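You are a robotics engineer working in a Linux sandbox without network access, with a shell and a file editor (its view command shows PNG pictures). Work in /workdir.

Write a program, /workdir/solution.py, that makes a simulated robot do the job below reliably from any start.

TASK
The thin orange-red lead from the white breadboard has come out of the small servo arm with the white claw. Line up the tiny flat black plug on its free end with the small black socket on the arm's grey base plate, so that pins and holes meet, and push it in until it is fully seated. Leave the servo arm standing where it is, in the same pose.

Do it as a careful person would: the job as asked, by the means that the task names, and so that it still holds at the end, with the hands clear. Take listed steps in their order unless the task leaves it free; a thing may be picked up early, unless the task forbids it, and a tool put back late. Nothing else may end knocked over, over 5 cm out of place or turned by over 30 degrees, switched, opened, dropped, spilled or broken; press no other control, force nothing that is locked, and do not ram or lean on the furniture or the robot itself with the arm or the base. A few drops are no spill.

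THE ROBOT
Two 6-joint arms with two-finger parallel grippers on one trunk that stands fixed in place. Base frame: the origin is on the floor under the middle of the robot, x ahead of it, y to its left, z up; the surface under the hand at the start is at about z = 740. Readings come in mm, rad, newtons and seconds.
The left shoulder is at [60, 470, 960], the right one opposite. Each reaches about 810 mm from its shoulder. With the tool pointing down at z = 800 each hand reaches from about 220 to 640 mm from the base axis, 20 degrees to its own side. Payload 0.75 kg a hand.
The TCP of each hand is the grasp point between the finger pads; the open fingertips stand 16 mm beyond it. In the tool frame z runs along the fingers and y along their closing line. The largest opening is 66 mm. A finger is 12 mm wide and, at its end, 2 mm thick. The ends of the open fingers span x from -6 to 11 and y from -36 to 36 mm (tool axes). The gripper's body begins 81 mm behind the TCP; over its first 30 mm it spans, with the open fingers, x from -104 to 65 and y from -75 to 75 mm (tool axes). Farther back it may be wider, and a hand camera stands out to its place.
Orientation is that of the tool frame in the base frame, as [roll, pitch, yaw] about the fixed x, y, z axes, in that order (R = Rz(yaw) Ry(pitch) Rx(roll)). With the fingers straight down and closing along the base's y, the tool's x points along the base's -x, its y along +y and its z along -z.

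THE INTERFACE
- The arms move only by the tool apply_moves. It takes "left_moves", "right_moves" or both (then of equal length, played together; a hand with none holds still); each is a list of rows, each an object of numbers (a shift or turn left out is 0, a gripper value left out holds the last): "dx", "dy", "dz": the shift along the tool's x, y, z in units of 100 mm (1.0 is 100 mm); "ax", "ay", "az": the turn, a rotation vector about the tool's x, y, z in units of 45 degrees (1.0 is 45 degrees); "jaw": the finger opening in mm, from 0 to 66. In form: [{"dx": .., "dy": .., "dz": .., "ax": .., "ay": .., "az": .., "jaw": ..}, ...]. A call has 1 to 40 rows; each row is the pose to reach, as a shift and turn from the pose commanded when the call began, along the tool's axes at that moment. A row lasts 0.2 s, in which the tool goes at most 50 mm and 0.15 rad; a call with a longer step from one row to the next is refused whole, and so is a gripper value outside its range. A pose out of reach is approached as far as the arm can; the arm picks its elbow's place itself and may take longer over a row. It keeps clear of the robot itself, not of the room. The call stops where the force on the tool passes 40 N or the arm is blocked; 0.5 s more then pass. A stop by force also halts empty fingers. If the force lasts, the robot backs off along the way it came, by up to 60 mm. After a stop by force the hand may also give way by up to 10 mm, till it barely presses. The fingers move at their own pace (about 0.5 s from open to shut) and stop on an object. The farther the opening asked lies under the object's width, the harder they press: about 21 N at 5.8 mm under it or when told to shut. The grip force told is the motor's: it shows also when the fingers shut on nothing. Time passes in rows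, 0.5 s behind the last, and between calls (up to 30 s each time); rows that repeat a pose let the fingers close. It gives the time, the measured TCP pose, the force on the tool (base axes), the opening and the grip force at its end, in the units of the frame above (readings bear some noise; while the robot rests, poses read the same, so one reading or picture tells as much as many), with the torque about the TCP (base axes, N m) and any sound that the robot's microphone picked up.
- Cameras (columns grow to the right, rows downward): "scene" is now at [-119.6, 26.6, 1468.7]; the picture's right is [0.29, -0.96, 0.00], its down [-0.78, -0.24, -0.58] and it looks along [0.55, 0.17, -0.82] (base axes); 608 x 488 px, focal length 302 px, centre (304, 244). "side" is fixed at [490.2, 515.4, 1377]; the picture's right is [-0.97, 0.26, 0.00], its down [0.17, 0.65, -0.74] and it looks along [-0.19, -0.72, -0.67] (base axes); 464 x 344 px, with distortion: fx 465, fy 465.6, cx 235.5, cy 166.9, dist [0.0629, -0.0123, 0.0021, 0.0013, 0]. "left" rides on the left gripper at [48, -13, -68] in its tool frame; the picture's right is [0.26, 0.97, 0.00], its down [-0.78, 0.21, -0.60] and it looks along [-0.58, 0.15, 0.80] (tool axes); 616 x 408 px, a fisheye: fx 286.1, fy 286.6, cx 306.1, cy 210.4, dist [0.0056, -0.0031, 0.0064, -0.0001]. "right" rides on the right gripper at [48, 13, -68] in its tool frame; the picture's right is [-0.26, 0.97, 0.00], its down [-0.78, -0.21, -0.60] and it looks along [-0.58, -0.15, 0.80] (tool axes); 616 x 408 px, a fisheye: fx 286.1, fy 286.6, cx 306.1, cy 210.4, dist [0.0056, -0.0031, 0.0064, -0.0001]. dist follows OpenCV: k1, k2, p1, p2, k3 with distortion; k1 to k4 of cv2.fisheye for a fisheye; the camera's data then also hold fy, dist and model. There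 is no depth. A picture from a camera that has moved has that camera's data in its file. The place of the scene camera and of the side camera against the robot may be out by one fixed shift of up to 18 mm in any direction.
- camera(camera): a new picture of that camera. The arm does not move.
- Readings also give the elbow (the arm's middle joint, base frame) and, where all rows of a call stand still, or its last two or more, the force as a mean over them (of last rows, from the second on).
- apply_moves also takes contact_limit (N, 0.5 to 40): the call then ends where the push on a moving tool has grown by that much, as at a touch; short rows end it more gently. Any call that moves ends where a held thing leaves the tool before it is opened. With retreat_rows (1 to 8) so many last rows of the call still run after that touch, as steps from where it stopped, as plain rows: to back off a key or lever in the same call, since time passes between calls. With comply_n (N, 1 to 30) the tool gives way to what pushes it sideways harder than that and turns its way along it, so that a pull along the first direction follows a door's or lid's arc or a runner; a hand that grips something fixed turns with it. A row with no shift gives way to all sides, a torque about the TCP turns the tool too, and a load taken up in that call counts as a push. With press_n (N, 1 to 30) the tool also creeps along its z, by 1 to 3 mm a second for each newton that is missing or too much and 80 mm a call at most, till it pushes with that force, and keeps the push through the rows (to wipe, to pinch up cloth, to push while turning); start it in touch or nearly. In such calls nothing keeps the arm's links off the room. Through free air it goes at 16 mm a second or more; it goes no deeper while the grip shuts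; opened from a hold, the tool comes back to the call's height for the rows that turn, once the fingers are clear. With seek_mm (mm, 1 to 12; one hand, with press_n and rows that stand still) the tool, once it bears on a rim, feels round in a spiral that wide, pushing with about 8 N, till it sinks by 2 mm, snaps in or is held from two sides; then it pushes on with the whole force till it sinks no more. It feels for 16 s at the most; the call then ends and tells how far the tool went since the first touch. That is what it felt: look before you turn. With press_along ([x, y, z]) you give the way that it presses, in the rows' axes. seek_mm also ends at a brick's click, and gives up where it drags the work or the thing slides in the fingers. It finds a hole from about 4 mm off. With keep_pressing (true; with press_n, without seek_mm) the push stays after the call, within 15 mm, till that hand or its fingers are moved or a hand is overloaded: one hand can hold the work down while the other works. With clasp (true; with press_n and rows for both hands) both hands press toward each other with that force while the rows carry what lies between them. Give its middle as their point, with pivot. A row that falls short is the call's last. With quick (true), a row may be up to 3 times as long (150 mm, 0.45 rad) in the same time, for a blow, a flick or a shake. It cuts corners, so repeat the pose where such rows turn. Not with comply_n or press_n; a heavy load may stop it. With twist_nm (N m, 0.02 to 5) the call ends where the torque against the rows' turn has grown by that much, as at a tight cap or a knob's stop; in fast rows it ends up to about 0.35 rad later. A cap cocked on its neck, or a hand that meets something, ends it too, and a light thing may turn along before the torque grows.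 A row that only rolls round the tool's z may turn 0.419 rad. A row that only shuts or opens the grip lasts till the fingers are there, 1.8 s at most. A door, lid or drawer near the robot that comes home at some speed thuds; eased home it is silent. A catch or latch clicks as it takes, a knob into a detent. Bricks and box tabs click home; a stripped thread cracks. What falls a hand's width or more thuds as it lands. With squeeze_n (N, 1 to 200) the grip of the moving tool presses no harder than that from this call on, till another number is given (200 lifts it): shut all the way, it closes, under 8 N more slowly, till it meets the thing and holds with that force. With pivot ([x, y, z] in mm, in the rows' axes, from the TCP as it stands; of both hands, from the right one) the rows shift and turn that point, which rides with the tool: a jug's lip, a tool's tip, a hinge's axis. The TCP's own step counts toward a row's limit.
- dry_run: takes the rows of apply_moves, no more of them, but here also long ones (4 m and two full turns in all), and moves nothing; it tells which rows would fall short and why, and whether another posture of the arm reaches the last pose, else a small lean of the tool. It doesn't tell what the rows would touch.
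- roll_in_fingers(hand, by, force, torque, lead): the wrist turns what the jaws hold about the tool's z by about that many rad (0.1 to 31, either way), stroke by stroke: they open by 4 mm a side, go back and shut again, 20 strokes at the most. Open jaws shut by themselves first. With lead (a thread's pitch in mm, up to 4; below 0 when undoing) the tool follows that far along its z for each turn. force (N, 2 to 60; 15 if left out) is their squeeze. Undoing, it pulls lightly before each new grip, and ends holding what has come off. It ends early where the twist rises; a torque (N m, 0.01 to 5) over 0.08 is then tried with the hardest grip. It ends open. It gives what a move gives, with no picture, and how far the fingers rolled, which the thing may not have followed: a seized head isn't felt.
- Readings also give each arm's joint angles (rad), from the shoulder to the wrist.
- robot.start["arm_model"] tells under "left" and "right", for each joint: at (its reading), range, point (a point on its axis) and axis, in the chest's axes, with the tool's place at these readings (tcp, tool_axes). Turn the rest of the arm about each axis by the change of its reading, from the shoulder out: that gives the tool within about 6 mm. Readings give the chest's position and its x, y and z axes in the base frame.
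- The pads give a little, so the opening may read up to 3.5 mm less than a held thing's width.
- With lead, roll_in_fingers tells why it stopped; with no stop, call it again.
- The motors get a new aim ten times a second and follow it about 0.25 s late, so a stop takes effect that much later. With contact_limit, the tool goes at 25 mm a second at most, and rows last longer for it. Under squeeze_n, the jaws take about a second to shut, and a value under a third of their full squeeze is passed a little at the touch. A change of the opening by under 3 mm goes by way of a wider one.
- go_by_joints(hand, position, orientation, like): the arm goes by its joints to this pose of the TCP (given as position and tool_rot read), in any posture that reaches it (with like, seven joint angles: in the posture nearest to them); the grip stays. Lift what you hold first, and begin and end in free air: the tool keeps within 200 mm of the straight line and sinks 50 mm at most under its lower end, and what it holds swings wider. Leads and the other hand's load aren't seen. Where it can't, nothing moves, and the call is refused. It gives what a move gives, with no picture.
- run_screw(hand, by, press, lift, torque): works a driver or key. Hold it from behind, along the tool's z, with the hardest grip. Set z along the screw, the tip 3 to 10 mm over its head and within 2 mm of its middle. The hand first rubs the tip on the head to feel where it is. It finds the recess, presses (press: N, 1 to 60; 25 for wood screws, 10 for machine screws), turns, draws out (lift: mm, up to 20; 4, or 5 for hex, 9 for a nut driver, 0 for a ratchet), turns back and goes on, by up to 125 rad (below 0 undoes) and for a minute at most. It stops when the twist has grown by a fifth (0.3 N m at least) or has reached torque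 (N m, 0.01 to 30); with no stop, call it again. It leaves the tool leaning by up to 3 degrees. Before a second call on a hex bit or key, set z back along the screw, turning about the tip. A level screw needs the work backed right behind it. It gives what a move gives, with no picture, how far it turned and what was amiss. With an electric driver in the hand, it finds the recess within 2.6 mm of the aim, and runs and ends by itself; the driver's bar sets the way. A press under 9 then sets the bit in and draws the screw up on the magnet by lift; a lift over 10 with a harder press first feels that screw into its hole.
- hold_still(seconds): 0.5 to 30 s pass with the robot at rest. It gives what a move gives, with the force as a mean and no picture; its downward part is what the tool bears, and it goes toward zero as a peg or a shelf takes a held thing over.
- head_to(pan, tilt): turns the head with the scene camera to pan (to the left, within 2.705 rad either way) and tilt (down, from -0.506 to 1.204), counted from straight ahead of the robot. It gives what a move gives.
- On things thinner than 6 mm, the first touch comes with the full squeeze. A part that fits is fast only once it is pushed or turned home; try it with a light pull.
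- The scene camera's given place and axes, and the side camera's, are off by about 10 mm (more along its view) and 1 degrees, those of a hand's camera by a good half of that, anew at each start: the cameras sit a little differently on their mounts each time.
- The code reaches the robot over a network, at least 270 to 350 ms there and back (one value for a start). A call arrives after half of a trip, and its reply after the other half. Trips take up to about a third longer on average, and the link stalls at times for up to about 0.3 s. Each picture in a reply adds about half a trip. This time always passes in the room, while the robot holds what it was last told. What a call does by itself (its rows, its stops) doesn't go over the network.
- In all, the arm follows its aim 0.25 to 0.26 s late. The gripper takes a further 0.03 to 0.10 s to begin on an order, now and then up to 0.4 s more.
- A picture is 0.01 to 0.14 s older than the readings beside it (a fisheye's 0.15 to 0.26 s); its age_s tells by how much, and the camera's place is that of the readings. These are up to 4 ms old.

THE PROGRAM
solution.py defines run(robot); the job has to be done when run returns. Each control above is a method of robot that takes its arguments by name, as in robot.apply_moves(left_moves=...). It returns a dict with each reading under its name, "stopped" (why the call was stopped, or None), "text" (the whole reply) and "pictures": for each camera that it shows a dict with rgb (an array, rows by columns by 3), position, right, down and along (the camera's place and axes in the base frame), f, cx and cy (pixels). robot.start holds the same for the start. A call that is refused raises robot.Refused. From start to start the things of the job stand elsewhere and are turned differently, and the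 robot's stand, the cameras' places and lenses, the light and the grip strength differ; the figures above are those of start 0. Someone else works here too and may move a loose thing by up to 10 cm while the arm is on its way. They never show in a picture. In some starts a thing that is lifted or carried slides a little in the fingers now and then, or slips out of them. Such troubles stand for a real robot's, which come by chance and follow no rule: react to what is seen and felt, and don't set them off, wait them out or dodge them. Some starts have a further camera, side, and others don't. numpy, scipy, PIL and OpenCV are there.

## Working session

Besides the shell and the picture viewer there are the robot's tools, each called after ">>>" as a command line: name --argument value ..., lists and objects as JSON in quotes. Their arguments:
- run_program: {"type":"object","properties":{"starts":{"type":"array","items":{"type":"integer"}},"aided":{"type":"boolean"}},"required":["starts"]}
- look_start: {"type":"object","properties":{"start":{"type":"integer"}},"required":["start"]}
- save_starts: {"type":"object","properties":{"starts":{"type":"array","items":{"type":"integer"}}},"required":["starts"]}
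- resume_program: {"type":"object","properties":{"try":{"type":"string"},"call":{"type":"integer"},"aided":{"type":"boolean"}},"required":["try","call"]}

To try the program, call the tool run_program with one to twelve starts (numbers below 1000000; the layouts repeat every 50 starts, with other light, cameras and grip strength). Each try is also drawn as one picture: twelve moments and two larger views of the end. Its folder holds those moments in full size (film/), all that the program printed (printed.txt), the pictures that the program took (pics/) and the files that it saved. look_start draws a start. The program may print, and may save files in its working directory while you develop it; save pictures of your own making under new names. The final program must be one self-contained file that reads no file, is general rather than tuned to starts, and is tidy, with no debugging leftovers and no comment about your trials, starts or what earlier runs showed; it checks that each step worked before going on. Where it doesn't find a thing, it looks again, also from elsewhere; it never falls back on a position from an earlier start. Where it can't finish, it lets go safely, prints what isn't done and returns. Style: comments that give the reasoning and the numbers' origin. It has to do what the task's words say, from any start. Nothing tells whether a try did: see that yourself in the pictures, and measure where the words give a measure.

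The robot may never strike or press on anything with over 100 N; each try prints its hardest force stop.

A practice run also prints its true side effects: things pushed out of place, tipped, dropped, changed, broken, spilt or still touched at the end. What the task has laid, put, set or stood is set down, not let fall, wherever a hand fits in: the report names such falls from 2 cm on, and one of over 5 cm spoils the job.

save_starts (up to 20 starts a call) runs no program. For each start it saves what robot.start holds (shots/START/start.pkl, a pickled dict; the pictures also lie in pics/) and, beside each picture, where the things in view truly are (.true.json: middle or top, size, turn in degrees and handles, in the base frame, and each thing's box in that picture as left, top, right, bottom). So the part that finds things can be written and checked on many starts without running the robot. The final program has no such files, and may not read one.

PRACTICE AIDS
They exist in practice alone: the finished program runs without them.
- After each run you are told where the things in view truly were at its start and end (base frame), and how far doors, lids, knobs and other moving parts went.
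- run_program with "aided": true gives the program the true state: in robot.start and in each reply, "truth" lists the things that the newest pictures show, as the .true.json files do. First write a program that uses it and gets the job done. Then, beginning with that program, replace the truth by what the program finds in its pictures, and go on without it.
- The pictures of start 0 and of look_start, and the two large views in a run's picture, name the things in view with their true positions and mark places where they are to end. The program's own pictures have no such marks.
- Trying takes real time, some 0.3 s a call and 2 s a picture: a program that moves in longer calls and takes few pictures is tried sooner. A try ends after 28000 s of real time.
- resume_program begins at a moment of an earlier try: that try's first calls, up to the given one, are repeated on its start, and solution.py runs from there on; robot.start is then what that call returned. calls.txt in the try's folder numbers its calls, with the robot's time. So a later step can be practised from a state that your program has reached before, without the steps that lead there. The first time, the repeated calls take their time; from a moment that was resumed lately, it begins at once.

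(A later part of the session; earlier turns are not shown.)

```bash
cd /workdir/dev; cat src/60_bench.py src/70_survey.py
```

```text
# ---------------------------------------------------------------- the bench

# The breadboard lies on a black disc, and its knob board reaches 170 mm from the disc's
# middle; the hands keep out of that circle on every side.
DISC = boxes([-64, -25, 4, 64, 25, 50], [-25, -64, 4, 25, 64, 50], [-49, -49, 4, 49, 49, 50])
CONTROLLER = boxes([-80, -80, 0, 80, 80, 95], [-170, -75, 0, 170, 75, 45],
                   [-75, -170, 0, 75, 170, 45], [-130, -130, 0, 130, 130, 45])
DECK = boxes([-300, -700, 0, 190, 700, 840])
MARGIN = 15.0  # a moving hand trails its path by up to a centimetre


class Bench:
    """Where things stand, and how the hands get about between them."""

    def __init__(self, link):
        self.link = link
        self.arms = [Arm(link, hand) for hand in HANDS]
        self.rig = self.controller = None
        self.random = np.random.default_rng(0)

    def other(self, arm):
        return self.arms[arm is self.arms[0]]

    def off_plate(self, points):
        """How far points lie from the servo arm's base plate, up to 60 mm."""
        return box_distance(apply(inv(self.rig), points), FOOT)

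    def clearance(self, tools, opening, beside=None):
        """The least gap between a hand and everything else, the other hand at beside included.

        Fingertips may come down to the bench and the socket, so those count 20 mm farther.
        """
        skin = SKIN + np.multiply.outer(opening, SKIN_PER_OPENING)
        spare = 20.0 * (SKIN[:, 2] > -20)
        in_rig = apply(inv(self.rig) @ tools, skin)
        gaps = [box_distance(in_rig, TOWER), in_rig[..., 2] + spare, box_distance(in_rig, FOOT) + spare,
                box_distance(apply(inv(self.controller) @ tools, skin), CONTROLLER),
                box_distance(apply(tools, skin), DECK)]
        if beside is not None:
            gaps.append(box_distance(apply(inv(beside) @ tools, skin), WHOLE_HAND, 75.0) - 15)
        return np.min(gaps, axis=(0, -1))

    def route(self, arm, goal, opening, allowed):
        """Tool poses, 10 mm apart, that lead clear of everything to goal, by up to two detours.

        allowed tells for places of the fingertips whether the way may pass there.
        """
        beside, ends = self.other(arm).tool, np.array([arm.tool, goal])
        gaps = self.clearance(ends, opening, beside)

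        def leg(a, b):
            tools = arm.sweep(a, b)
            # Close to either end the hand needs no more room than it has there.
            needed = np.minimum(MARGIN, (gaps - 2 + 0.2 * apart(tools[:, None], ends)).min(axis=1))
            if (arm.can_follow(tools) and allowed(apply(tools[1:-1], FINGERTIP)).all()
                    and (self.clearance(tools, opening, beside) >= needed).all()):
                return list(tools[1:])
            return []

        if direct := leg(*ends):
            return np.array(direct)
        scatter = self.random.normal(size=(6000, 6)) * self.random.uniform(0.1, 1, (6000, 1))
        vias = self.random.choice(arm.sweep(*ends), 6000)
        vias = vias @ pose(FINGERTIP) @ from_twist(scatter * [0, 0, 0, 0.4, 0.5, 0.7]) @ pose(-FINGERTIP)
        vias = shifted(vias, scatter[:, :3] * [110, 110, 60])
        vias = vias[np.isfinite(arm.strain(arm.joints_for(vias))) & allowed(apply(vias, FINGERTIP))][:1500]
        vias = vias[self.clearance(vias, opening, beside) > MARGIN]
        firsts, lasts = [], []
        for via in vias[np.argsort(apart(vias[:, None], ends).sum(axis=1))]:
            first, last = leg(ends[0], via), leg(via, goal)
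            if first and last:
                return np.array(first + last)
            firsts += [first] * bool(first)
            lasts += [[via] + last] * bool(last)
        if firsts and lasts:
            spans = apart(np.array([first[-1] for first in firsts])[:, None], np.array([last[0] for last in lasts]))
            for i, j in zip(*np.unravel_index(np.argsort(spans, axis=None)[:3000], spans.shape)):
                if between := leg(firsts[i][-1], lasts[j][0]):
                    return np.array(firsts[i] + between + lasts[j][1:])
        raise Failed(f"the {arm.hand} hand has no clear way")

    def travel(self, arm, goal, jaw=66.0):
        """Takes the empty hand to goal, above the lead; the fingers open only once it is there."""
        lowest = min(TABLE + LEAD_HEIGHT, apply(arm.tool, FINGERTIP)[2], apply(goal, FINGERTIP)[2]) - 3
        path = self.route(arm, goal, arm.opening, lambda tips: tips[:, 2] > lowest)
        wider = jaw > arm.opening + 1
        arm.follow(path[::-3][::-1], None if wider else jaw)
        if wider:
            arm.grip(jaw)

    def park(self, arm):
        if length((arm.tool - arm.rest)[:3, 3]) > 50:
            self.travel(arm, arm.rest)

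    def view_of(self, arm, target, distances, earlier=(), margin=25.0, small=False):
        """Goes to look at the target, from a direction unlike those of the earlier views."""
        heading, lean, distance = combinations(np.radians(np.arange(0, 360, 15)), (0, 0.2, 0.4, 0.6, 0.75), distances)
        axes = pointing_down(heading, lean)
        gaze = axes @ unit(np.array([-0.25, -0.1 * arm.side, 1.0]))  # free of the fingers
        tools = pose(target - distance[:, None] * gaze, axes) @ pose(-arm.mount[:3, 3])
        joints, beside = arm.joints_for(tools), self.other(arm).tool
        cost = 0.15 * arm.strain(joints) + (distance - distances[0]) / 200 + 0.08 * length(joints - arm.joints) - 0.1 * lean
        cost -= np.min([np.full(len(gaze), 0.8)] + [length(gaze - unit(target - view.frame[:3, 3])) for view in earlier], axis=0)
        cost[apply(tools, FINGERTIP)[:, 2] < TABLE + LEAD_HEIGHT + 5] = np.inf
        for frame, solids in [(beside, WHOLE_HAND)] + [(self.rig, TOWER)] * small:
            # A dark thing is lost both behind another one and in front of it.
            origin, rays = apply(inv(frame), target), gaze @ frame[:3, :3]
            cost[np.isfinite(hits(origin, -rays, solids, 6.0))] = np.inf
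            cost[np.isfinite(hits(origin, rays, solids, 10.0))] += 1.0
        if small:
            cost += np.isfinite(hits(origin, rays, RIG[:2], 10.0)) - 0.5 * np.minimum(lean, 0.6)
        for best in np.argsort(cost)[:np.isfinite(cost).sum()]:
            if self.clearance(tools[best], 66, beside) > margin:
                self.travel(arm, tools[best])
                return arm.look()
        raise Failed(f"the {arm.hand} hand cannot get a view of {np.round(target)}")


# ---------------------------------------------------------------- finding things

# How far an arm may be off: the described 2 to 6 degrees lie mostly in the wrist.
ERROR_SPREAD = np.array([0.015, 0.015, 0.015, 0.04, 0.04, 0.04, 0.5, 0.5, 1.5])
RIG_MIDDLE = np.array([15.0, 0.0, 45.0])


def on_bench(place):
    return pose([place[0], place[1], TABLE], about(Z, place[2]))


def within_reach(points):
    return (points[..., 0] > 240) & (points[..., 0] < 760) & (np.abs(points[..., 1]) < 450)


class Survey(Bench):
    """The bench together with the means to find what is on it.

    The servo arm doubles as a calibration target: each view of it gives the hand's true
    pose against it, and all such sightings together give its place and the arms' errors.
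    """

    def __init__(self, link):
        super().__init__(link)
        self.sightings, self.places, self.misfit = [], np.zeros((0, 3)), 0.0
        self.recent = []
        self.rig_pixels = None  # where the scene camera shows the servo arm's dark parts

    def survey(self):
        self.rig_pixels = None
        for arm in self.arms:
            # What stands on the bench is not known yet, so a low hand first rises above it all.
            if (low := TABLE + 170 - arm.tool[2, 3]) > 0 and self.rig is not None:
                arm.follow(arm.sweep(arm.tool, shifted(arm.tool, [0, 0, low])))
            arm.jump(arm.inverse(arm.rest))
        trouble = "the scene camera does not show the servo arm"
        for pan, tilt in ((0.0, 0.9), (-0.25, 1.05)):
            self.link.call("head_to", pan=pan, tilt=tilt)
            scene = self.link.picture("scene")
            for rig in self.rig_candidates(scene):
                self.rig, self.controller = rig, self.controller_in(scene, rig)
                try:
                    for arm in self.by_distance(rig[:3, 3]):
                        self.calibrate(arm)
                except Failed as failure:
                    trouble = str(failure)
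                    self.park(arm)
                    continue
                # The scene camera misplaces the breadboard by about as much as the servo arm.
                self.controller = shifted(self.controller, np.clip((self.rig - rig)[:3, 3], -20, 20) / 2)
                self.rig_pixels = scene.silhouette(rig, RIG) & (scene.grey < 0.4 * scene.bench.mean())
                return
        raise Failed(trouble)

    def rig_has_moved(self):
        """The robot's arms are dark too, so only a move can turn the servo arm's pixels bright."""
        if self.rig_pixels is None:
            return True
        scene = self.link.picture("scene")
        DBG2('moved', np.mean(scene.grey[self.rig_pixels] > 0.6 * scene.bench.mean()), self.rig_pixels.sum())
        return np.mean(scene.grey[self.rig_pixels] > 0.6 * scene.bench.mean()) > 0.15

    def by_distance(self, point):
        return sorted(self.arms, key=lambda arm: length(arm.shoulder - point))

    def rig_candidates(self, scene):
        turns, found = np.radians(np.arange(0, 360, 8)), []
        for seed in itertools.product((350, 550), (-300, -100, 100, 300), [0]):
            _, rig = match_shape(scene, RIG, on_bench(seed), 110, turns)
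            score, rig = match_shape(scene, RIG, rig, 20, turns)
            in_camera = inv(scene.frame) @ rig
            sight = (scene, lambda x: in_camera @ pose([*x[:2], 0], about(Z, x[2])), rig_outline(scene))
            found.append((score + fit_outlines([sight], [10, 10, 0.1], (3, 2, 2))[2], rig))
        best = []
        for _, rig in sorted(found, key=lambda entry: -entry[0]):
            if within_reach(rig[:3, 3]) and all(length((rig - old)[:3, 3]) > 30 for old in best):
                best.append(rig)
        return best[:2]

    def controller_in(self, scene, rig):
        scene = copy.copy(scene)
        taken = scene.silhouette(rig, RIG)
        for arm in self.arms:
            taken |= scene.silhouette(arm.tool, WHOLE_HAND)
        scene.grey = np.where(grown(taken, 8), scene.bench.mean(), scene.grey)
        found = [match_shape(scene, DISC, on_bench(seed), 110, [0.0])
                 for seed in itertools.product((450, 650), range(-300, 301, 200), [0])]
        return max(found, key=lambda entry: entry[0] + within_reach(entry[1][:3, 3]))[1]

    def calibrate(self, arm):
        """Finds where the arm's camera sits on the hand, and where the hand truly is."""
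        views, fitted, mounted = [], 0, False
        while fitted < 4:
            if len(views) == fitted + 3:
                raise Failed(f"the {arm.hand} hand's pictures do not match the servo arm")
            view = self.view_of(arm, apply(self.rig, RIG_MIDDLE), (250, 280, 310), views, margin=45.0)
            views.append(view)
            if not mounted:
                # Two openings tell the camera's distance from the fingers.
                shots = [(view, arm.opening)]
                arm.grip(30)
                mount, share = fit_mount(arm.hand, shots + [(arm.look(), arm.opening)])
                if share < 0.75:
                    continue
                arm.mount, mounted = mount, True
            fitted += self.sight_rig(arm, view)
        self.recent += [(arm, view) for view in views]
        self.park(arm)

    def sight_rig(self, arm, view):
        """Takes in a view of the whole servo arm; tells whether the model fitted it."""
        view.frame = arm.true_pose(view.joints) @ arm.mount
        for reach, turns in ((60, range(-10, 11, 5)), (130, range(0, 360, 8))):
            _, guess = match_shape(view, RIG, self.rig, reach, np.radians(turns))
            _, guess = match_shape(view, RIG, guess, 25, np.radians(range(-12, 13, 4)))
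            in_camera = inv(view.frame) @ guess @ pose(RIG_MIDDLE)
            sight = (view, lambda x: in_camera @ from_twist(x) @ pose(-RIG_MIDDLE), rig_outline(view))
            fits = [fit_outlines([sight], np.repeat([10, 0.06], 3), (12, 10, 7, 5, 3, 2, 2), np.r_[offset, 0, 0, 0])
                    for offset in np.vstack([np.zeros(3), 8 * sphere(6)])]
            x, covariance, share = max(fits, key=lambda fit: fit[2])
            if share > 0.75:
                # Beyond the fit's own doubt, the arm's model is good to 0.5 mm and 0.2 degrees.
                weight = np.linalg.cholesky(inv(4 * covariance + np.diag(np.repeat([0.5, 0.0035], 3) ** 2))).T
                self.add_sighting(arm, view.joints, arm.mount @ in_camera @ from_twist(x), weight)
                return True
        return False

    def add_sighting(self, arm, joints, in_tool, weight):
        def residuals(x):
            errors, places = x[:18].reshape(2, 9), x[18:].reshape(-1, 3)
            misses = [w @ to_twist(inv(on_bench(places[k]) @ pose(RIG_MIDDLE)) @ a.true_pose(q, errors[self.arms.index(a)]) @ seen)
                      for a, q, seen, w, k in self.sightings]
            return np.concatenate([*misses, *(errors / ERROR_SPREAD)])

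        def solve(places):
            self.sightings[-1][-1] = len(places) - 1
            start = np.concatenate([*(a.error for a in self.arms), *places])
            return least_squares(residuals, start, x_scale="jac")

        self.sightings.append([arm, joints, in_tool, weight, 0])
        fit = solve(self.places) if len(self.places) else None
        if fit is None or fit.cost > self.misfit + 40:
            # No error of the arms explains this sighting: the servo arm stands somewhere new.
            rig = arm.true_pose(joints) @ in_tool @ pose(-RIG_MIDDLE)
            fit = solve([*self.places, [*rig[:2, 3], np.arctan2(rig[1, 0], rig[0, 0])]])
        self.arms[0].error, self.arms[1].error = fit.x[:18].reshape(2, 9)
        self.places, self.misfit = fit.x[18:].reshape(-1, 3), fit.cost
        self.rig = on_bench(self.places[-1])

    def could_be_plug(self, points):
        return (within_reach(points) & (box_distance(apply(inv(self.rig), points), np.vstack([RIG, TOWER])) > 3)
                & (length(apply(inv(self.controller), points)[..., :2]) > 140))

    def likely_places(self):
        """Where on the bench the recent views suggest the plug, the likeliest first."""
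        points, weights = np.zeros((0, 3)), np.zeros(0)
        for arm, view in self.recent:
            view.frame = arm.true_pose(view.joints) @ arm.mount
            pixels, sure = plug_spots(view)
            found = view.on_level(pixels, TABLE + 6)
            keep = self.could_be_plug(found) & ~sample(grown(view.silhouette(self.rig, np.vstack([RIG, TOWER])), 3), pixels, order=0)
            points, weights = np.vstack([points, found[keep]]), np.r_[weights, sure[keep]]
        places = []
        while len(points):
            close = length(points[:, None] - points) < 20
            best = np.argmax(close @ weights + 0.1 * weights)
            if close[best] @ weights > 0.5:
                places.append(points[best])
            points, weights = points[~close[best]], weights[~close[best]]
        return places

    def find_plug(self, expected):
        """The plug's pose and its lead; the lead alone where it runs into hiding at the servo arm."""
        ruled_out = []
        for place in itertools.chain([] if expected is None else [expected], self.search(), [self.rig[:3, 3]]):
            if sum(length(place - old) < 25 for old in ruled_out) < 2:
                with reported():
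                    return self.inspect(place)
                if self.off_plate(place) < 40:
                    with reported():
                        return None, self.find_lead(place)
                ruled_out.append(place)
        raise Failed("the plug is nowhere to be seen")

    def find_lead(self, end):
        """The lead, from where it is lost to sight near end."""
        target = self.rig[:3, 3] + 110 * unit((self.controller - self.rig)[:3, 3])
        arm, views = self.take_turn(target), []
        for _ in range(3):
            views.append(self.view_of(arm, (target + end) / 2, (230, 270, 310), views))
        for view in views:
            view.free[grown(view.silhouette(self.rig, TOWER), 3)] = 0
        points = np.vstack([view.on_level(np.argwhere(view.orange.T > 0.8), TABLE + z) for view in views for z in range(0, 30, 2)])
        points = points[(length(points - end) < 180) & (self.off_plate(points) > 15)]
        support = sum(sample(cv2.GaussianBlur(view.orange, (0, 0), 1.5), view.project(points)) for view in views)
        leads = [lead_through(views, point) for point in points[np.argsort(-support)[:60:6]]]
        leads = [lead[::way] for lead in leads for way in (1, -1) if len(lead) > 16]
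        lead = min(leads, key=lambda lead: length(lead[0] - end) - 0.5 * len(lead), default=None)
        if lead is None or self.off_plate(lead[0]) > 50:
            raise Failed(f"no lead runs toward {np.round(end)}")
        return lead

    def search(self):
        """Looks over the bench, part by part, and yields the places that may hold the plug."""
        here, there = self.rig[:3, 3], self.controller[:3, 3]
        across = np.cross(unit(there - here), [0, 0, 100])
        for share, side in ((0.35, -0.7), (0.3, 0.5), (0, -1), (0, 1), (0.6, -1.5), (-0.3, 0), (0.6, 1.2)):
            target = here + share * (there - here) + side * across
            target[0] = np.clip(target[0], 320, 600)
            arm, views = self.take_turn(target), []
            for _ in range(2):
                views.append(self.view_of(arm, target, (280, 320, 360), views))
            self.recent += [(arm, view) for view in views]
            places, self.recent = self.likely_places(), []
            yield from places[:2]

    def take_turn(self, point):
        arm, other = self.by_distance(point)
        self.park(other)
        return arm

    def inspect(self, near):
        """The plug's pose and its lead, from three close views that agree."""
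        arm, views = self.take_turn(near), []
        for _ in range(6):
            views.append(self.view_of(arm, near + [0, 0, 8], (150, 180, 215), views[-3:], small=True))
            self.recent.append((arm, views[-1]))
            places = [p for p in plug_places(views[-3:]) if self.could_be_plug(p) and length(p - near) < 130]
            places.sort(key=lambda place: length(place - near) > 25)
            if len(views) < 3:
                continue
            if not places and len(views) > 3:
                break
            for place in places[:2]:
                trial = [copy.copy(view) for view in views[-3:]]
                plug, share = fit_plug(trial, place)
                lead, _ = trace_lead(trial, plug)
                if share > 0.6 and is_lead_end(trial, plug, lead):
                    aimed, near = length(place - near) < 40, place
                    if aimed and share > 1.0 - 0.04 * len(views):
                        return plug @ pose(axes=about(Z, np.pi * (arch_of(plug, lead) > 0))), lead
                    break
        raise Failed(f"close views show no plug near {np.round(near)}")
```

```bash
cd /workdir/dev; cat src/80_grips.py
```

```text
# ---------------------------------------------------------------- choosing a grip
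# Each cost is the square of a risk over the amount at which it begins to matter, so a
# grip that costs under 1 is easy and one that costs over 3 is doubtful.

# The seated plug in the servo arm's axes. It also goes in back to front, but its pins meet,
# and the display lights, only with its gold side toward the servo and its lead arching away.
SEAT = pose([-52.0, 21.0, 22.0])
# It still goes in 3 degrees off upright and 6 degrees turned, which helps an arm at full reach.
LEEWAY = np.radians([(x, y, z) for x, y in ((0, 0), (-3, 0), (3, 0), (0, -3), (0, 3)) for z in (0, -6, 6)])
FLAT, EDGEWISE = 3.0, 12.0      # the plug's width between the fingers
STAND_OFF = pose([0, 0, -55])   # at a lean of 45 degrees this lifts the tips over the lead
TAUT = 460.0                    # from the disc's middle to the plug, with the lead straight

Grip = collections.namedtuple("Grip", "cost arm tool opening held width", defaults=[None] * 5)
Drag = collections.namedtuple("Drag", "cost arm start end", defaults=[None] * 3)


def tilted(held, angle):
    """The held plug, turned about the fingers' closing line through the middle of its foot."""
    foot = apply(held, [0, 0, -6])
    return pose(foot, about(Y, angle)) @ pose(-foot) @ held


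def lifts_above(tools, floor):
    """How far each tool pose has to rise for the corners of the fingertips to clear the floor."""
    return np.maximum(floor - apply(tools, FINGER_BLADE[:4])[..., 2].min(axis=1), 0)


def shove_cost(tools, openings, width, lead):
    """The cost of the fingers shoving the lead aside on their way in, which tips the plug."""
    x, y, z = np.moveaxis(apply(inv(tools), lead[2:]), -1, 0)
    back, half = FINGERTIP[2] - z, np.reshape(openings, (-1, 1)) / 2
    # The wedge that FINGER_BLADE sweeps as it comes in and shuts.
    depth = np.min([back, x + 1.6 + 0.365 * back, 8.2 + 0.2 * back - x,
                    np.abs(y) - np.minimum(half, width / 2 + 0.1 * back),
                    half + 2.3 + 0.42 * back - np.abs(y)], axis=0)
    # The lead slides off the wedge's sides, but its blunt end carries the lead along.
    off_end = np.maximum(np.abs(x - FINGERTIP[0]) - 5, np.abs(np.abs(y) - half - 1) - 1)
    shove = np.maximum(np.maximum(depth + 2, back * np.clip(1 - off_end / 3, 0, 1)), 0)
    lever = 6 + LEAD_STEP * np.arange(2, len(lead))
    return 5 * np.tanh(((shove / lever).max(axis=1) / 0.15) ** 2 / 5)  # at worst it takes another look


class Planner(Survey):
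    """Picks grips that suit both the place where the plug lies and the socket."""

    def __init__(self, link):
        super().__init__(link)
        self.at_rest = None  # the plug and its lead as first seen
        self.tried = []      # grips that have not led to a seated plug

    def effort(self, arm, tools, opening, least):
        """The cost of each tool pose; inf where it is out of reach or leaves less room than least."""
        cost = arm.strain(arm.joints_for(tools))
        able = np.isfinite(cost)
        gap = self.clearance(tools[able], np.broadcast_to(opening, able.shape)[able])
        cost[able] += np.where(gap < least, np.inf, (np.maximum(least + 8 - gap, 0) / 6) ** 2)
        return cost

    def seating(self, arm, held, width, least=0.5):
        """For each hold, its cost at the socket and how the plug is best set there."""
        seats = SEAT @ pose([0, 0, -6], Rotation.from_rotvec(LEEWAY).as_matrix()) @ pose([0, 0, 6])
        costs = self.effort(arm, self.rig @ seats @ inv(held)[:, None], width + 4, least) + length(LEEWAY / [0.04, 0.04, 0.15]) ** 2
        seats = seats[costs.argmin(axis=1)]
        # It is good to have room to rock the plug.
        rocked = [self.effort(arm, self.rig @ seats @ inv(tilted(held, angle)), width, 0.5) for angle in (-0.12, 0.12)]
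        return 0.6 * costs.min(axis=1) + 0.2 * np.minimum(rocked, 4).sum(axis=0), seats

    def winding_cost(self, arm, plug, lead, tools, held):
        """The cost of twisting the lead between pick and socket, and of winding it round a finger.

        A wound lead is 25 mm shorter, and if it is taut the opening finger pulls the plug out.
        """
        seat, anchor = self.rig @ SEAT, self.controller[:3, 3]
        seated = seat @ inv(held)
        # The wrist cannot roll past its limits, so the joints decide which way round the hand turns.
        rolls = [arm.side * (q[:, 0] - q[:, 5] - q[:, 3] * np.cos(q[:, 4])) for q in map(arm.joints_for, (tools, seated))]
        turn = rolls[1] - rolls[0]
        turn += wrapped(bearing(seat[:3, 0]) - bearing(plug[:3, 0]) - turn)
        course = np.vstack([-plug[:3, 0], lead[4:] - plug[:3, 3], anchor - plug[:3, 3], anchor - seat[:3, 3]])
        curl = wrapped(np.diff(bearing(course))).sum() - turn
        # The lead passes over fingers that lean well, and catches only where it curls round to them.
        wrists = -inv(held)[:, :3, 2]
        ahead = (np.sign(curl) * bearing(-wrists) - 0.8) % (2 * np.pi)
        leaning = np.clip((length(wrists[:, :2]) - 0.2 - 0.4 * np.maximum(-wrists[:, 0], 0)) / 0.2, 0, 1)
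        wound = np.clip(np.abs(curl) - ahead, 0, 1) * leaning + np.clip(np.abs(curl) - 1, 0, 1) * (1 - leaning)
        taut = np.clip((length(anchor - seat[:3, 3]) - TAUT + 50) / 50, 0, 2)
        return (np.maximum(np.abs(curl) - 2.2, 0) / 1.6) ** 2 + wound * (0.3 + 2.5 * taut)

    def ways_to_hold(self, arm, width, lead):
        """Costs, tool poses, openings and holds that fit the socket; lead and tools in the plug's axes."""
        flat = width == FLAT
        # Friction holds the plug edgewise up to 30 degrees askew; beyond that it flips flat.
        heading, skew, lean, slide, rise = combinations(
            np.radians([90, 270] if flat else [0, 180]), np.radians([0] if flat else np.arange(-21, 22, 7)),
            np.radians(np.arange(-36, 57, 4)), (-2.5, 0, 2.5) if flat else [0], (0, 2) if flat else [0])
        # The tips cover the plug's middle, and their lower corner stays 3 mm above its foot.
        tips = np.c_[slide if flat else 2 * np.sin(lean), 0 * lean, np.maximum(-1.5, 6 * np.abs(np.sin(lean)) - 3) + rise]
        held = inv(pose(axes=about(Z, heading + skew)) @ pose(tips, pointing_down(0, lean)) @ pose(-FINGERTIP))
        cost = self.seating(arm, held, width)[0] + (slide / 6) ** 2 + (rise / 3) ** 2 + (skew / 0.27) ** 2
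        # Fingers that shut on the flat faces swing the plug into line, so they may come at it askew.
        swings = np.radians(np.stack(combinations([0], *[np.arange(-45, 46, 15) if flat else [0]] * 2), axis=1))
        k, s, room = combinations(np.flatnonzero(cost < 8), np.flatnonzero(length(swings) < 0.8), (8, 16) if flat else (8, 16, 28))
        tools = pose(axes=Rotation.from_rotvec(swings).as_matrix())[s] @ inv(held)[k]
        openings = np.abs(tools[:, :3, 1]) @ (PLUG[1] - PLUG[0]) + room
        cost = cost[k] + (length(swings[s]) / 0.55) ** 2 + (room / 50) ** 2 + shove_cost(tools, openings, width, lead)
        good = cost < 9
        return cost[good], tools[good], openings[good], held[k][good]

    def plan_grip(self, plug, lead):
        best = Grip(np.inf)
        floor = apply(plug, list(itertools.product(*PLUG.T)))[:, 2].min()
        for arm, width in itertools.product(self.arms, (EDGEWISE, FLAT)):
            cost, tools, openings, held = self.ways_to_hold(arm, width, apply(inv(plug), lead))
            # Where the plug has fallen over, the bench keeps the tips from going as deep.
            lifts = lifts_above(plug @ tools, floor + 0.5)
            tools = shifted(plug @ tools, np.outer(lifts, [0, 0, 1]))
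            cost += (lifts / 2.5) ** 2 + self.winding_cost(arm, plug, lead, tools, held)
            cost += sum(apart(inv(held), inv(old.held)) < 30 for old in self.tried if old.arm is arm)
            cost, k = self.cheapest_pick(arm, cost, tools, openings, best.cost, 600)
            if cost < best.cost:
                best = Grip(cost, arm, tools[k], openings[k], shifted(held[k], -lifts[k] * tools[k, 2, :3]), width)
        return best

    def cheapest_pick(self, arm, costs, tools, openings, bound, count):
        """The least cost, with the effort of getting there added, and its index.

        Of those that may stay under bound it tries count, mostly from among the cheapest.
        """
        at_least = costs + arm.strain(arm.joints_for(tools))
        if not (at_least < bound).any():
            return np.inf, None
        k = np.argsort(at_least)[np.unique(np.geomspace(1, (at_least < bound).sum(), count).astype(int)) - 1]
        costs = costs[k] + self.effort(arm, np.array([tools[k], tools[k] @ STAND_OFF]), openings[k], 7.0).max(axis=0)
        return costs.min(), k[costs.argmin()]

    def better_spots(self):
        """Places of the lead, in its shape at rest, with the cost of a grip there; the best first."""
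        plug, lead = self.at_rest
        swing, pull = combinations(np.arange(-0.9, 0.91, 0.1), np.arange(-50, 176, 25))
        out = (plug - self.controller)[:3, 3]
        spots = self.controller[:3, 3] + about(Z, swing) @ out * (1 + pull / length(out))[:, None]
        keep = ((length(out) + pull < TAUT - 65) | (pull <= 0)) & (self.off_plate(spots) > 35)
        # The plug turns along with part of the swing, and settles within 20 degrees of that.
        moves = pose(spots[keep, None], about(Z, 0.6 * swing[keep, None] + [-0.35, 0, 0.35])) @ pose(-plug[:3, 3])
        cost = np.full(moves.shape[:2], 15.0)
        for arm, width in itertools.product(self.arms, (EDGEWISE, FLAT)):
            costs, tools, openings, held = self.ways_to_hold(arm, width, apply(inv(plug), lead))
            for at in np.ndindex(cost.shape if len(costs) else 0):
                there = moves[at] @ plug
                wound = costs + self.winding_cost(arm, there, apply(moves[at], lead), there @ tools, held)
                cost[at] = min(cost[at], self.cheapest_pick(arm, wound, there @ tools, openings, cost[at], 10)[0])
        # The lead swings round the breadboard more readily than it straightens or curls.
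        cost = cost.mean(axis=1) + ((swing / 0.9) ** 2 + (pull / 110) ** 2)[keep]
        return [(apply(moves[k, 1], lead), cost[k]) for k in np.argsort(cost)[:20]]

    def plan_drag(self, lead):
        """The best way to take hold of the lead and draw the plug to a better spot."""
        best = Drag(np.inf)
        count = min(len(lead), len(self.at_rest[1])) - 2
        k, heading, lean = combinations(np.arange(10, count, 2), np.radians([-25, 0, 25, 155, 180, 205]),
                                        np.radians(np.arange(-30, 46, 15)))
        tools = pose(lead[k], pointing_down(heading + bearing(lead[k + 2] - lead[k - 2]), lean)) @ pose([0, 0, 5] - FINGERTIP)
        tools = shifted(tools, np.outer(lifts_above(tools, TABLE - 0.5), [0, 0, 1]))
        # 50 mm from the plug the lead stands clear of the bench and still steers the plug.
        base = shove_cost(tools, 16.0, 0.0, lead[:8]) + ((k - 13) / 10) ** 2
        spots = self.better_spots()
        for arm in self.arms:
            start = base + self.effort(arm, np.array([tools, tools @ STAND_OFF]), 16, 9.0).max(axis=0)
            # A hand that cannot go all the way takes the lead part of it.
            n, part, turn = combinations(np.argsort(start)[:min(40, np.isfinite(start).sum())], (1, 0.8, 0.5), (0, -0.5, 0.5))
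            for wanted, there in spots:
                if len(n) and there < best.cost:
                    goals = lead[k[n]] + part[:, None] * (wanted[k[n]] - lead[k[n]]) * [1, 1, 0]
                    ends = pose(goals, about(Z, turn)) @ shifted(tools[n], -lead[k[n]])
                    end = self.effort(arm, np.array([ends, ends @ STAND_OFF]), 16, 9.0).max(axis=0)
                    cost = there + 4 * (1 - part) + (start[n] + end + turn ** 2) / 3
                    if cost.min() < best.cost:
                        best = Drag(cost.min(), arm, tools[n[np.argmin(cost)]], ends[np.argmin(cost)])
        return best
```

```bash
cd /workdir/dev; cat src/90_job.py; cat dbg.py; cat lib.py
```

```text
# ---------------------------------------------------------------- the job

HOVER = 10.0  # above the seat; the lead's arch then still passes under the boom
ABOVE = pose([-6, 0, HOVER])  # a little away from the servo, as the hand arrives some millimetres off
SLACK = 12.0
ATTEMPTS, PATIENCE = 12, 1200.0  # seconds; an attempt takes about 100


class Job(Planner):
    def __init__(self, link):
        super().__init__(link)
        self.expected = None  # where the plug was left
        self.working = None   # the arm whose hand is down among the things
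        self.put_down = None  # the tool pose at which that hand, if shut, can let go
        self.drags = 0

    def attempt(self):
        """One go at the job, from wherever the plug lies; tells whether it ended seated."""
        if self.rig_has_moved():
            self.survey()
        plug, lead = self.find_plug(self.expected)
        self.at_rest, self.expected = self.at_rest or (plug, lead), lead[0]
        grip = Grip(np.inf) if plug is None else self.plan_grip(plug, lead)
        drag = self.plan_drag(lead) if grip.cost > 2.5 else Drag(np.inf)
        # A drag has risks of its own, and each one that did not help counts against the next.
        if drag.cost + 1.2 + self.drags < grip.cost:
            self.drag(drag)
            return False
        if np.isinf(grip.cost):
            raise Failed("neither hand can get at the plug or its lead")
        self.tried.append(grip)
        self.plug_in(grip, self.pick(grip, plug))
        seated = grip.arm.tool
        self.let_go()
        if not self.link.snapped:
            raise Failed("the plug came out again when it was let go")
        if not self.display_lit(grip.arm):
            self.unplug(grip, seated)
            raise Failed("the display stays dark, so the pins have not met")
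        return True

    def stand_off(self, arm, tool, opening):
        self.park(self.other(arm))
        self.travel(arm, tool @ STAND_OFF, opening)
        arm.creep(tool @ STAND_OFF)
        self.check_rig()
        self.working = arm

    def check_rig(self):
        if self.rig_has_moved():
            raise Failed("the servo arm has been moved")

    def close_on(self, arm, tool):
        for back in (12, 5, 2, 0, 0):
            arm.creep(tool @ pose([0, 0, -back]))
        self.put_down = tool
        arm.grip(0, 5)

    def drag(self, drag):
        """Draws the lead along the bench; the plug trails and stands up again by itself."""
        arm = drag.arm
        self.stand_off(arm, drag.start, 16)
        arm.creep(drag.start @ pose([0, 0, -30]))
        self.close_on(arm, drag.start)
        self.drags += 1
        self.carry(arm, drag.end)
        self.put_down = drag.end
        # The lead is too thin to show in the opening, but the camera sees it leave the fingers.
        view = arm.look()
        seam = view.project(apply(arm.tool, np.linspace([14, 0, -6], [9, 0, 18], 25)))
        DBG('lead', arm.opening, float(sample(view.orange, seam).max()))
        if sample(view.orange, seam).max() < 0.3:
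            raise Failed("the lead has not come along")
        self.expected = self.expected + apply(drag.end, FINGERTIP) - apply(drag.start, FINGERTIP)

    def carry(self, arm, goal):
        """Takes what the hand holds to goal, just clear of the bench, and sets it down."""
        arm.follow(arm.sweep(arm.tool, shifted(arm.tool, [0, 0, 5])))
        arm.follow(self.low_route(arm, shifted(goal, [0, 0, 5])))
        for _ in range(2):
            arm.creep(goal)

    def pick(self, grip, plug):
        """Takes the plug, looking at it again on the way in; gives its pose in the hand."""
        arm, approach, sights = grip.arm, inv(plug) @ grip.tool, []
        self.stand_off(arm, grip.tool, grip.opening)
        x = np.zeros(6)
        for back in (35, 20, 12):
            view = arm.look()
            in_camera, outline = inv(view.frame) @ plug, plug_outline(view)
            sights.append((view, lambda x, seen=in_camera: seen @ from_twist(x), outline))
            x[:3] += best_slide(view, in_camera @ from_twist(x), outline, 12) @ in_camera[:3, :3]
            x, _, share = fit_outlines(sights, np.repeat([3, 0.04], 3), (5, 4, 3, 2, 2), x)
            (DBG if back == 12 else DBG2)('approach', x[:3], np.degrees(x[3:]), share)
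            if share < 0.5:
                raise Failed("the plug is not where it was seen")
            arm.creep(plug @ from_twist(x) @ approach @ pose([0, 0, -back]))
        self.close_on(arm, plug @ from_twist(x) @ approach)
        self.expected = None
        arm.follow(arm.sweep(arm.tool, self.put_down @ pose([0, 0, -20])))
        return self.sight_held(grip, grip.held)

    def sight_held(self, grip, held):
        """The plug's pose in the hand, seen against the bright bench."""
        arm = grip.arm
        # The pads give by about a millimetre, and a plug that sits askew is wider.
        if not -2.2 < arm.opening - grip.width < 2:
            raise Failed(f"the fingers are {arm.opening} mm apart, not on the plug as planned")
        view = arm.look()
        sight = (view, lambda x: inv(arm.mount) @ pose(held[:3, 3]) @ from_twist(x) @ pose(axes=held[:3, :3]), plug_outline(view))
        # Between the pads it can slide and pivot, and turn askew if held edgewise.
        spread = [1.5, 0.3, 1.5, 0.04, 0.12, 0.04] if grip.width == EDGEWISE else [1.5, 0.2, 1.5, 0.02, 0.08, 0.02]
        starts = [[x, 0, z, 0, angle, 0] for x, z, angle in itertools.product((0, -3, 3), (0, -3, 3), (0, -0.3, 0.3))]
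        fits = [fit_outlines([sight], spread, (6, 4, 3, 2, 2), start) for start in starts]
        x, _, share = max(fits, key=lambda fit: fit[2] - 0.02 * length(fit[0] / spread))
        DBG('held', arm.opening, x[:3], np.degrees(x[3:]), share)
        if share < 0.4:
            raise Failed("the plug does not show between the fingers")
        return arm.mount @ sight[1](x)

    def plug_in(self, grip, held):
        arm = grip.arm
        self.check_rig()
        # The plug may slide on the way, so look again where it last has a bright ground.
        path = np.array([arm.tool, *self.low_route(arm, self.rig @ ABOVE @ self.seat_for(grip, held) @ inv(held))])
        eyes, plugs = (apply(inv(self.rig) @ path, part[:3, 3]) for part in (arm.mount, held))
        bright = np.isinf(hits(eyes, unit(plugs - eyes), RIG, 12.0))
        way = path[:np.flatnonzero(bright).max(initial=0) + 1]
        for _ in range(3):
            arm.follow(way)
            held, opening = self.sight_held(grip, held), arm.opening
            seat = self.seat_for(grip, held)
            above = self.rig @ ABOVE @ seat @ inv(held)
            self.gain_slack(arm, above)
            arm.follow(self.low_route(arm, above))
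            arm.creep(above)
            if self.insert(grip, self.sight_socket(arm, held) @ seat, held, opening):
                return
            arm.creep(above)
            way = self.low_route(arm, way[-1])
        raise Failed("the plug does not go into the socket")

    def seat_for(self, grip, held):
        (cost,), (seat,) = self.seating(grip.arm, held[None], grip.width, -0.5)
        if np.isinf(cost):
            raise Failed("held like this, the plug cannot be brought to the socket")
        DBG2('seat', cost, tw(inv(SEAT) @ seat))
        return seat

    def gain_slack(self, arm, above):
        """Where the lead barely reaches, draws it a little past the socket: taut, it pulls the plug out."""
        away = apply(above, FINGERTIP) - self.controller[:3, 3]
        if length(away) < TAUT - 40:
            return
        shifts = about(Z, np.arange(-1.2, 1.21, 0.2)) @ (SLACK * unit(away * [1, 1, 0]))
        gain = shifts @ unit(away) - self.effort(arm, shifted(above, shifts), arm.opening, 5.0)
        if gain.max() > 0:
            arm.follow(self.low_route(arm, shifted(above, shifts[np.argmax(gain)])))
            DBG('slack', float(gain.max()))

    def low_route(self, arm, goal):
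        """A way for a hand that holds the plug or the lead: low, without stretching the lead
        and without winding it round the servo arm."""
        ends, anchor, axis = apply(np.array([arm.tool, goal]), FINGERTIP), self.controller[:3, 3], self.rig[:3, 3]

        def round_rig(points):
            return wrapped(bearing(points - axis) - bearing(anchor - axis))

        def allowed(tips):
            return ((tips[:, 2] > ends[:, 2].min() - 2) & (tips[:, 2] < max(ends[:, 2].max() + 2, TABLE + 40))
                    & (length(tips - anchor) < max(length(ends - anchor).max() + 5, TAUT - 25))
                    & ((np.cos(round_rig(tips) - round_rig(ends).mean()) > -0.95) | (abs(round_rig(ends[1])) > 2))
                    & (self.off_plate(tips) > min(12, self.off_plate(ends).min() - 1)))
        return self.route(arm, goal, arm.opening, allowed)

    def sight_socket(self, arm, held):
        """The servo arm's pose as this hand sees it from here, which cancels the arm's errors."""
        view = arm.look()
        view.free[grown(view.silhouette(arm.tool @ held, [PLUG]), 6)] = 0
        pivot = SEAT[:3, 3]
        in_camera = inv(view.frame) @ self.rig @ pose(pivot)
        sight = (view, lambda x: in_camera @ from_twist(x) @ pose(-pivot), rig_outline(view))
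        fits = [fit_outlines([sight], np.repeat([1.0, 0.005], 3), (7, 5, 3, 2, 2), np.r_[offset, 0, 0, 0])
                for offset in np.vstack([np.zeros(3), 3 * sphere(8)])]
        x, _, share = max(fits, key=lambda fit: fit[2] - 0.01 * length(fit[0][:3]))
        DBG('socket', x[:3], np.degrees(x[3:]), share)
        if share < 0.3:
            self.rig_pixels = None
            raise Failed("the socket is not where it was seen")
        return view.frame @ sight[1](x)

    def insert(self, grip, seat, held, opening):
        """Lowers the plug into the socket and pushes it home; tells whether it snapped in.

        It goes in within about 2 mm and 4 degrees, so a miss is followed by rocking it and
        by setting it down a little aside. A changed opening means that it has turned in the fingers.
        """
        arm = grip.arm
        across = (seat @ inv(held))[:3, 1]
        along = unit(np.cross(across, [0, 0, 1]))
        steps = [([0, 0, z], 0, 0) for z in (HOVER, 6, 4)]
        for aside in (0 * along, 2.5 * along, -2.5 * along):
            steps += [(aside + [0, 0, z], 0, 0) for z in (3, 2, 1, 0, -0.7)]
            steps += [(aside + [0, 0, -1], angle, 2) for angle in np.radians([0, 0, 5, 10, 15, 7, 0, -5, -10, -15, -7, 0])]
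        for n, (shift, angle, push) in enumerate(steps):
            if abs(arm.opening - opening) > 1.5:
                break
            tool = shifted(seat @ inv(tilted(held, angle)), shift)
            if np.isfinite(self.effort(arm, tool[None], grip.width, -1.5)[0]):
                arm.creep(tool, push=(0, 0, -push))
                DBG2('ins', n, tw(inv(seat) @ arm.tool @ held), arm.reading('ft_force'), arm.opening)
            if self.link.snapped:
                DBG('snapped at step', n)
                for push in (4, 0.5):
                    arm.creep(arm.tool, push=(0, 0, -push))
                break
        return self.link.snapped

    def unplug(self, grip, seated):
        self.stand_off(grip.arm, seated, grip.width + 4)
        self.close_on(grip.arm, seated)
        self.put_down, self.expected = grip.tool, None
        grip.arm.creep(shifted(seated, [0, 0, HOVER]))

    def let_go(self):
        """Sets down what the hand holds, unless it is plugged in, and draws the fingers off it."""
        arm, put_down = self.working, self.put_down
        self.working = self.put_down = None
        if arm is None:
            return
        if put_down is not None and arm.holding and not self.link.snapped and apart(arm.tool, put_down) > 5:
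            with reported():
                self.carry(arm, put_down)
        if self.expected is None:
            self.expected = np.r_[apply(arm.tool, FINGERTIP)[:2], TABLE + 10]
        if put_down is not None:
            # At the socket the servo leaves the fingers little room to open.
            arm.grip(arm.opening + (10 if self.clearance(arm.tool, arm.opening + 10) > 8 else 4), 5)
        arm.follow(arm.tool @ pose(np.outer([0.05, 0.1, 0.2, 0.3, 0.45, 0.6, 0.8, 1], STAND_OFF[:3, 3])))

    def display_lit(self, arm):
        """Whether the display on the base plate shows its cyan text, some 200 square mm of it."""
        middle, views = apply(self.rig, RIG[1].mean(axis=0)), []
        for _ in range(3):
            view = self.view_of(arm, middle, (200, 250, 300), views, small=True)
            views.append(view)
            red, green, blue = view.rgb[grown(view.silhouette(self.rig, RIG[1:2]), 8)].T
            cyan = (np.minimum(green, blue) > red + 40) & (green > 100)
            area = cyan.sum() * (length(middle - view.frame[:3, 3]) / view.focal[0]) ** 2
            DBG('cyan', float(area))
            if area > 25:
                return True
        return False


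def run(robot):
    job, lit = Job(Link(robot)), False
    for _ in range(ATTEMPTS):
        with reported():
            lit = job.attempt()
        with reported():
            job.let_go()
        if job.link.snapped or job.link.state["t"] > PATIENCE:
            break
    for arm in job.arms:
        with reported():
            job.park(arm)
    if not job.link.snapped:
        print("Not done: the plug is not in its socket.")
    elif not lit:
        print("Not sure: the plug is in its socket, but the display was not seen to light.")


# ---- development only
import pickle, time, sys, traceback
np.set_printoptions(precision=2,suppress=True,linewidth=200)
def tw(T):
    t=to_twist(T); return np.r_[t[:3],np.degrees(t[3:])]
_Link=Link
class Link(_Link):
    def __init__(self,robot):
        _Link.__init__(self,robot); self.log=[]; self.moves=[]; self.truth={}; self.n=0; self.note(robot.start); globals()['LINK']=self
    def note(self,o):
        for t in o.get('truth',[]): self.truth[t['name']]=t
    def call(self,name,**k):
        o=_Link.call(self,name,**k); self.note(o); self.n+=1
        extra=[l for l in o['text'].split('\n') if not l.startswith(('left_','right_','chest','head','t:','stops so far','left joints allow','right joints allow'))]
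        if extra: print('  [%d]'%self.n,extra)
        return o
    def picture(self,camera):
        o=self.robot.camera(camera=camera); self.note(o); self.n+=1
        f=sys._getframe(1); tag=f.f_code.co_name if f.f_code.co_name!='look' else f.f_back.f_code.co_name
        self.log.append(dict(cam=camera,tag=tag,n=self.n,pic=o['pictures'][camera],state={k:v for k,v in self.state.items() if k not in('pictures','arm_model','truth')},truth=dict(self.truth)))
        a=f.f_locals.get('self')
        if isinstance(a,Arm): self.log[-1].update(mount=a.mount.copy(),error=a.error.copy())
        return View(o["pictures"][camera])
_play=Arm.play
def _logged(self,commands,*a,**k):
    c0,q0=self.command,self.joints
    _play(self,commands,*a,**k); self.link.moves.append(dict(hand=self.hand,n=self.link.n,t=self.link.state['t'],c0=c0,q0=q0,c=np.array(commands),q=self.joints,F=self.reading('ft_force'),w=self.opening,truth=dict(self.link.truth),tag=sys._getframe(1).f_code.co_name))
Arm.play=_logged
def dump():
    pickle.dump(LINK.log,open('log.pkl','wb')); pickle.dump(LINK.moves,open('moves.pkl','wb'))
def rigtruth():
    r=LINK.truth['servo claw rig']; return pose(r['centre'][:2]+[740],about(Z,np.radians(r['yaw'])))
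def pt():
    if 'servo lead rig plug' not in LINK.truth: return ''
    p=LINK.truth['servo lead rig plug']; return f"TRUE {p['centre']} inrig {apply(inv(rigtruth()),p['centre']).round(1)} yaw {p['yaw']} tilt {p['tilt']}"
def store(B,name,**k):
    L=B.link; L.call('hold_still',seconds=0.5)
    d={a:b for a,b in B.__dict__.items() if a not in('link','arms','recent','sightings','tried')}
    pickle.dump(dict(bench=d,arms=[{a:b for a,b in A.__dict__.items() if a!='link'} for A in B.arms],sight=[[B.arms.index(s[0])]+s[1:] for s in B.sightings],truth=L.truth,k=k,start={a:L.robot.start[a] for a in('arm_model','chest position')}),open(name,'wb')); print('stored',name,L.n)
def restore(robot,path,cls):
    st=pickle.load(open('/workdir/runs/'+path,'rb')); robot.start.update(st['start']); L=Link(robot); L.truth={**st['truth'],**L.truth}; B=cls(L); B.__dict__.update(st['bench'])
    for A,d in zip(B.arms,st['arms']): A.__dict__.update(d)
    B.sightings=[[B.arms[s[0]]]+s[1:] for s in st['sight']]
    return B,st['k']
def pp(T): return f"{T[:3,3].round(1)} yaw {np.degrees(np.arctan2(-T[0,1],T[1,1])):.0f} tilt {np.degrees(np.arccos(np.clip(abs(T[2,2]),0,1))):.0f}"
def DBG(*a):
    DBG2(*a)
    if a[0] not in('approach','held','socket','cyan') or a[0]!='cyan' and a[-1]<0.55: print(*[np.round(x,2) if isinstance(x,float) else np.round(x,1) if isinstance(x,np.ndarray) else x for x in a])
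def DBG2(*a): print(LINK.n,*a,file=open('detail.txt','a'))
def wrap(cls,name,f):
    old=getattr(cls,name)
    def new(self,*a,**k):
        r=old(self,*a,**k); f(self,r,*a); return r
    setattr(cls,name,new)
def desc(g): return 'none' if g.arm is None else f"{g.cost:.1f} {g.arm.hand} w{g.width:.0f} lean {np.degrees(np.arcsin(-g.tool[2,0])):.0f} open {g.opening:.0f}"
wrap(Job,'plan_grip',lambda s,r,plug,lead,*a:print('[%d]'%LINK.n,pp(plug),len(lead),'grip',desc(r)))
wrap(Job,'drag',lambda s,r,d:DBG('dragged',float(d.cost),d.arm.hand,(apply(d.end,FINGERTIP)-apply(d.start,FINGERTIP))[:2],tw(d.end@inv(d.start))[5].round()))
wrap(Job,'sight_held',lambda s,r,g,h:DBG2('held',pp(g.arm.tool@r),pt()))
wrap(Job,'sight_socket',lambda s,r,a,h:DBG2('hover',pp(inv(r)@a.tool@h),pt()))
_survey=Job.survey
def _s(self):
    _survey(self); globals()['JOB']=self; store(self,'s.pkl')
Job.survey=_s
_F=Failed.__init__
def _f(self,*a): _F(self,'[%d] '%LINK.n+a[0]+' @'+'<'.join(x.name for x in traceback.extract_stack()[-2:-6:-1]))
Failed.__init__=_f
wrap(Job,'inspect',lambda s,r,*a:DBG2('arch',apply(inv(r[0]),r[1][2:7])[:,0].mean(),pp(r[0]),pt()))
_run=run
def run(robot):
    try: _run(robot)
    finally: dump()
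    print('END',LINK.n,LINK.state['t'],pt())
def resume(robot,name,call):
    B,_=restore(robot,name+'/s.pkl',Job); B.link.call('hold_still',seconds=0.5); B.link.n=call
    for m in pickle.load(open(f'/workdir/runs/{name}/moves.pkl','rb')):
        if m['n']<=call: B.arms[HANDS.index(m['hand'])].command=m['c'][-1]
    return B
PATIENCE=500
import glob as _g
from util import *
for _f in sorted(_g.glob('/workdir/dev/src/*.py')): exec(compile(open(_f).read(),_f,'exec'))
def toolpose(st,h): return pose(st[h+'_position'],Rotation.from_euler('xyz',st[h+'_tool_rot']).as_matrix())
def show(v,pts=None,k=1,crop=None,g=0.6,cols=None,mask=None):
    im=gam(np.ascontiguousarray(v.rgb[:,:,::-1]),g)
    if mask is not None:
        im=im.copy(); cv2.drawContours(im,cv2.findContours(mask.astype(np.uint8),cv2.RETR_LIST,cv2.CHAIN_APPROX_NONE)[0],-1,(255,100,0),1)
    x0,y0,x1,y1=[int(a) for a in crop] if crop is not None else (0,0,im.shape[1],im.shape[0])
    im=cv2.warpAffine(im,np.array([[k,0,(.5-x0)*k-.5],[0,k,(.5-y0)*k-.5]]),(int((x1-x0)*k),int((y1-y0)*k)),flags=cv2.INTER_CUBIC)
    if pts is not None:
        for i,p in enumerate(pts):
            if np.all(np.abs(p)<3000): cv2.circle(im,(int(round((p[0]-x0+.5)*k-.5)),int(round((p[1]-y0+.5)*k-.5))),1 if k>1.5 else 0,(0,255,0) if cols is None else cols[i],-1)
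    return im
def tw(T):
    t=to_twist(T); return np.r_[t[:3],np.degrees(t[3:])]
class R_: pass
def fakearm(hand,s=3):
    r=R_(); r.start=shot(s); return Arm(Link(r),hand)
def turn(x=0.,y=0.,z=0.): return Rotation.from_rotvec([x,y,z]).as_matrix()
def rigof(T):
    r=T['servo claw rig']; return pose(r['centre'][:2]+[740],about(Z,np.radians(r['yaw'])))
def getview(e,arm=None):
    v=View(e['pic'])
    if 'mount' in e:
        a=ARMS[e['cam']]; a.link.state=e['state']; a.mount,a.error=e['mount'],e['error']; v.joints=a.joints; v.frame=a.tool@a.mount; v.tool=a.tool
        v.free[grown(finger_mask(v,a.mount,a.opening),1)]=0
    return v
ARMS={h:fakearm(h) for h in HANDS}
def DBG(*a): print(*[np.round(x,2) if isinstance(x,float) else np.round(x,1) if isinstance(x,np.ndarray) else x for x in a])
def DBG2(*a): pass
def jobof(name):
    st=pickle.load(open(f'/workdir/runs/{name}/s.pkl','rb')); r=R_(); r.start={**shot(3),**st['start']}; B=Job(Link(r)); B.__dict__.update(st['bench'])
    for A,d in zip(B.arms,st['arms']): A.__dict__.update(d)
    return B
def seen_plug(name,n):
    L,_=run_(name); E=[e for e in L if e['tag']=='view_of' and e['n']<=n][-3:]; V=[getview(e) for e in E]
    t=np.array(E[-1]['truth']['servo lead rig plug']['centre']); pl=min(plug_places(V),key=lambda p:length(p-t))
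    plug,share=fit_plug(V,pl); lead,_=trace_lead(V,plug)
    return plug@pose(axes=about(Z,np.pi*(arch_of(plug,lead)>0))),lead,V
def desc(g): return 'none' if g.arm is None else f"{g.cost:.1f} {g.arm.hand} w{g.width:.0f} lean {np.degrees(np.arcsin(-g.tool[2,0])):.0f} open {g.opening:.0f}"
def pp(T): return f"{T[:3,3].round(1)} yaw {np.degrees(np.arctan2(-T[0,1],T[1,1])):.0f} tilt {np.degrees(np.arccos(np.clip(abs(T[2,2]),0,1))):.0f}"
```

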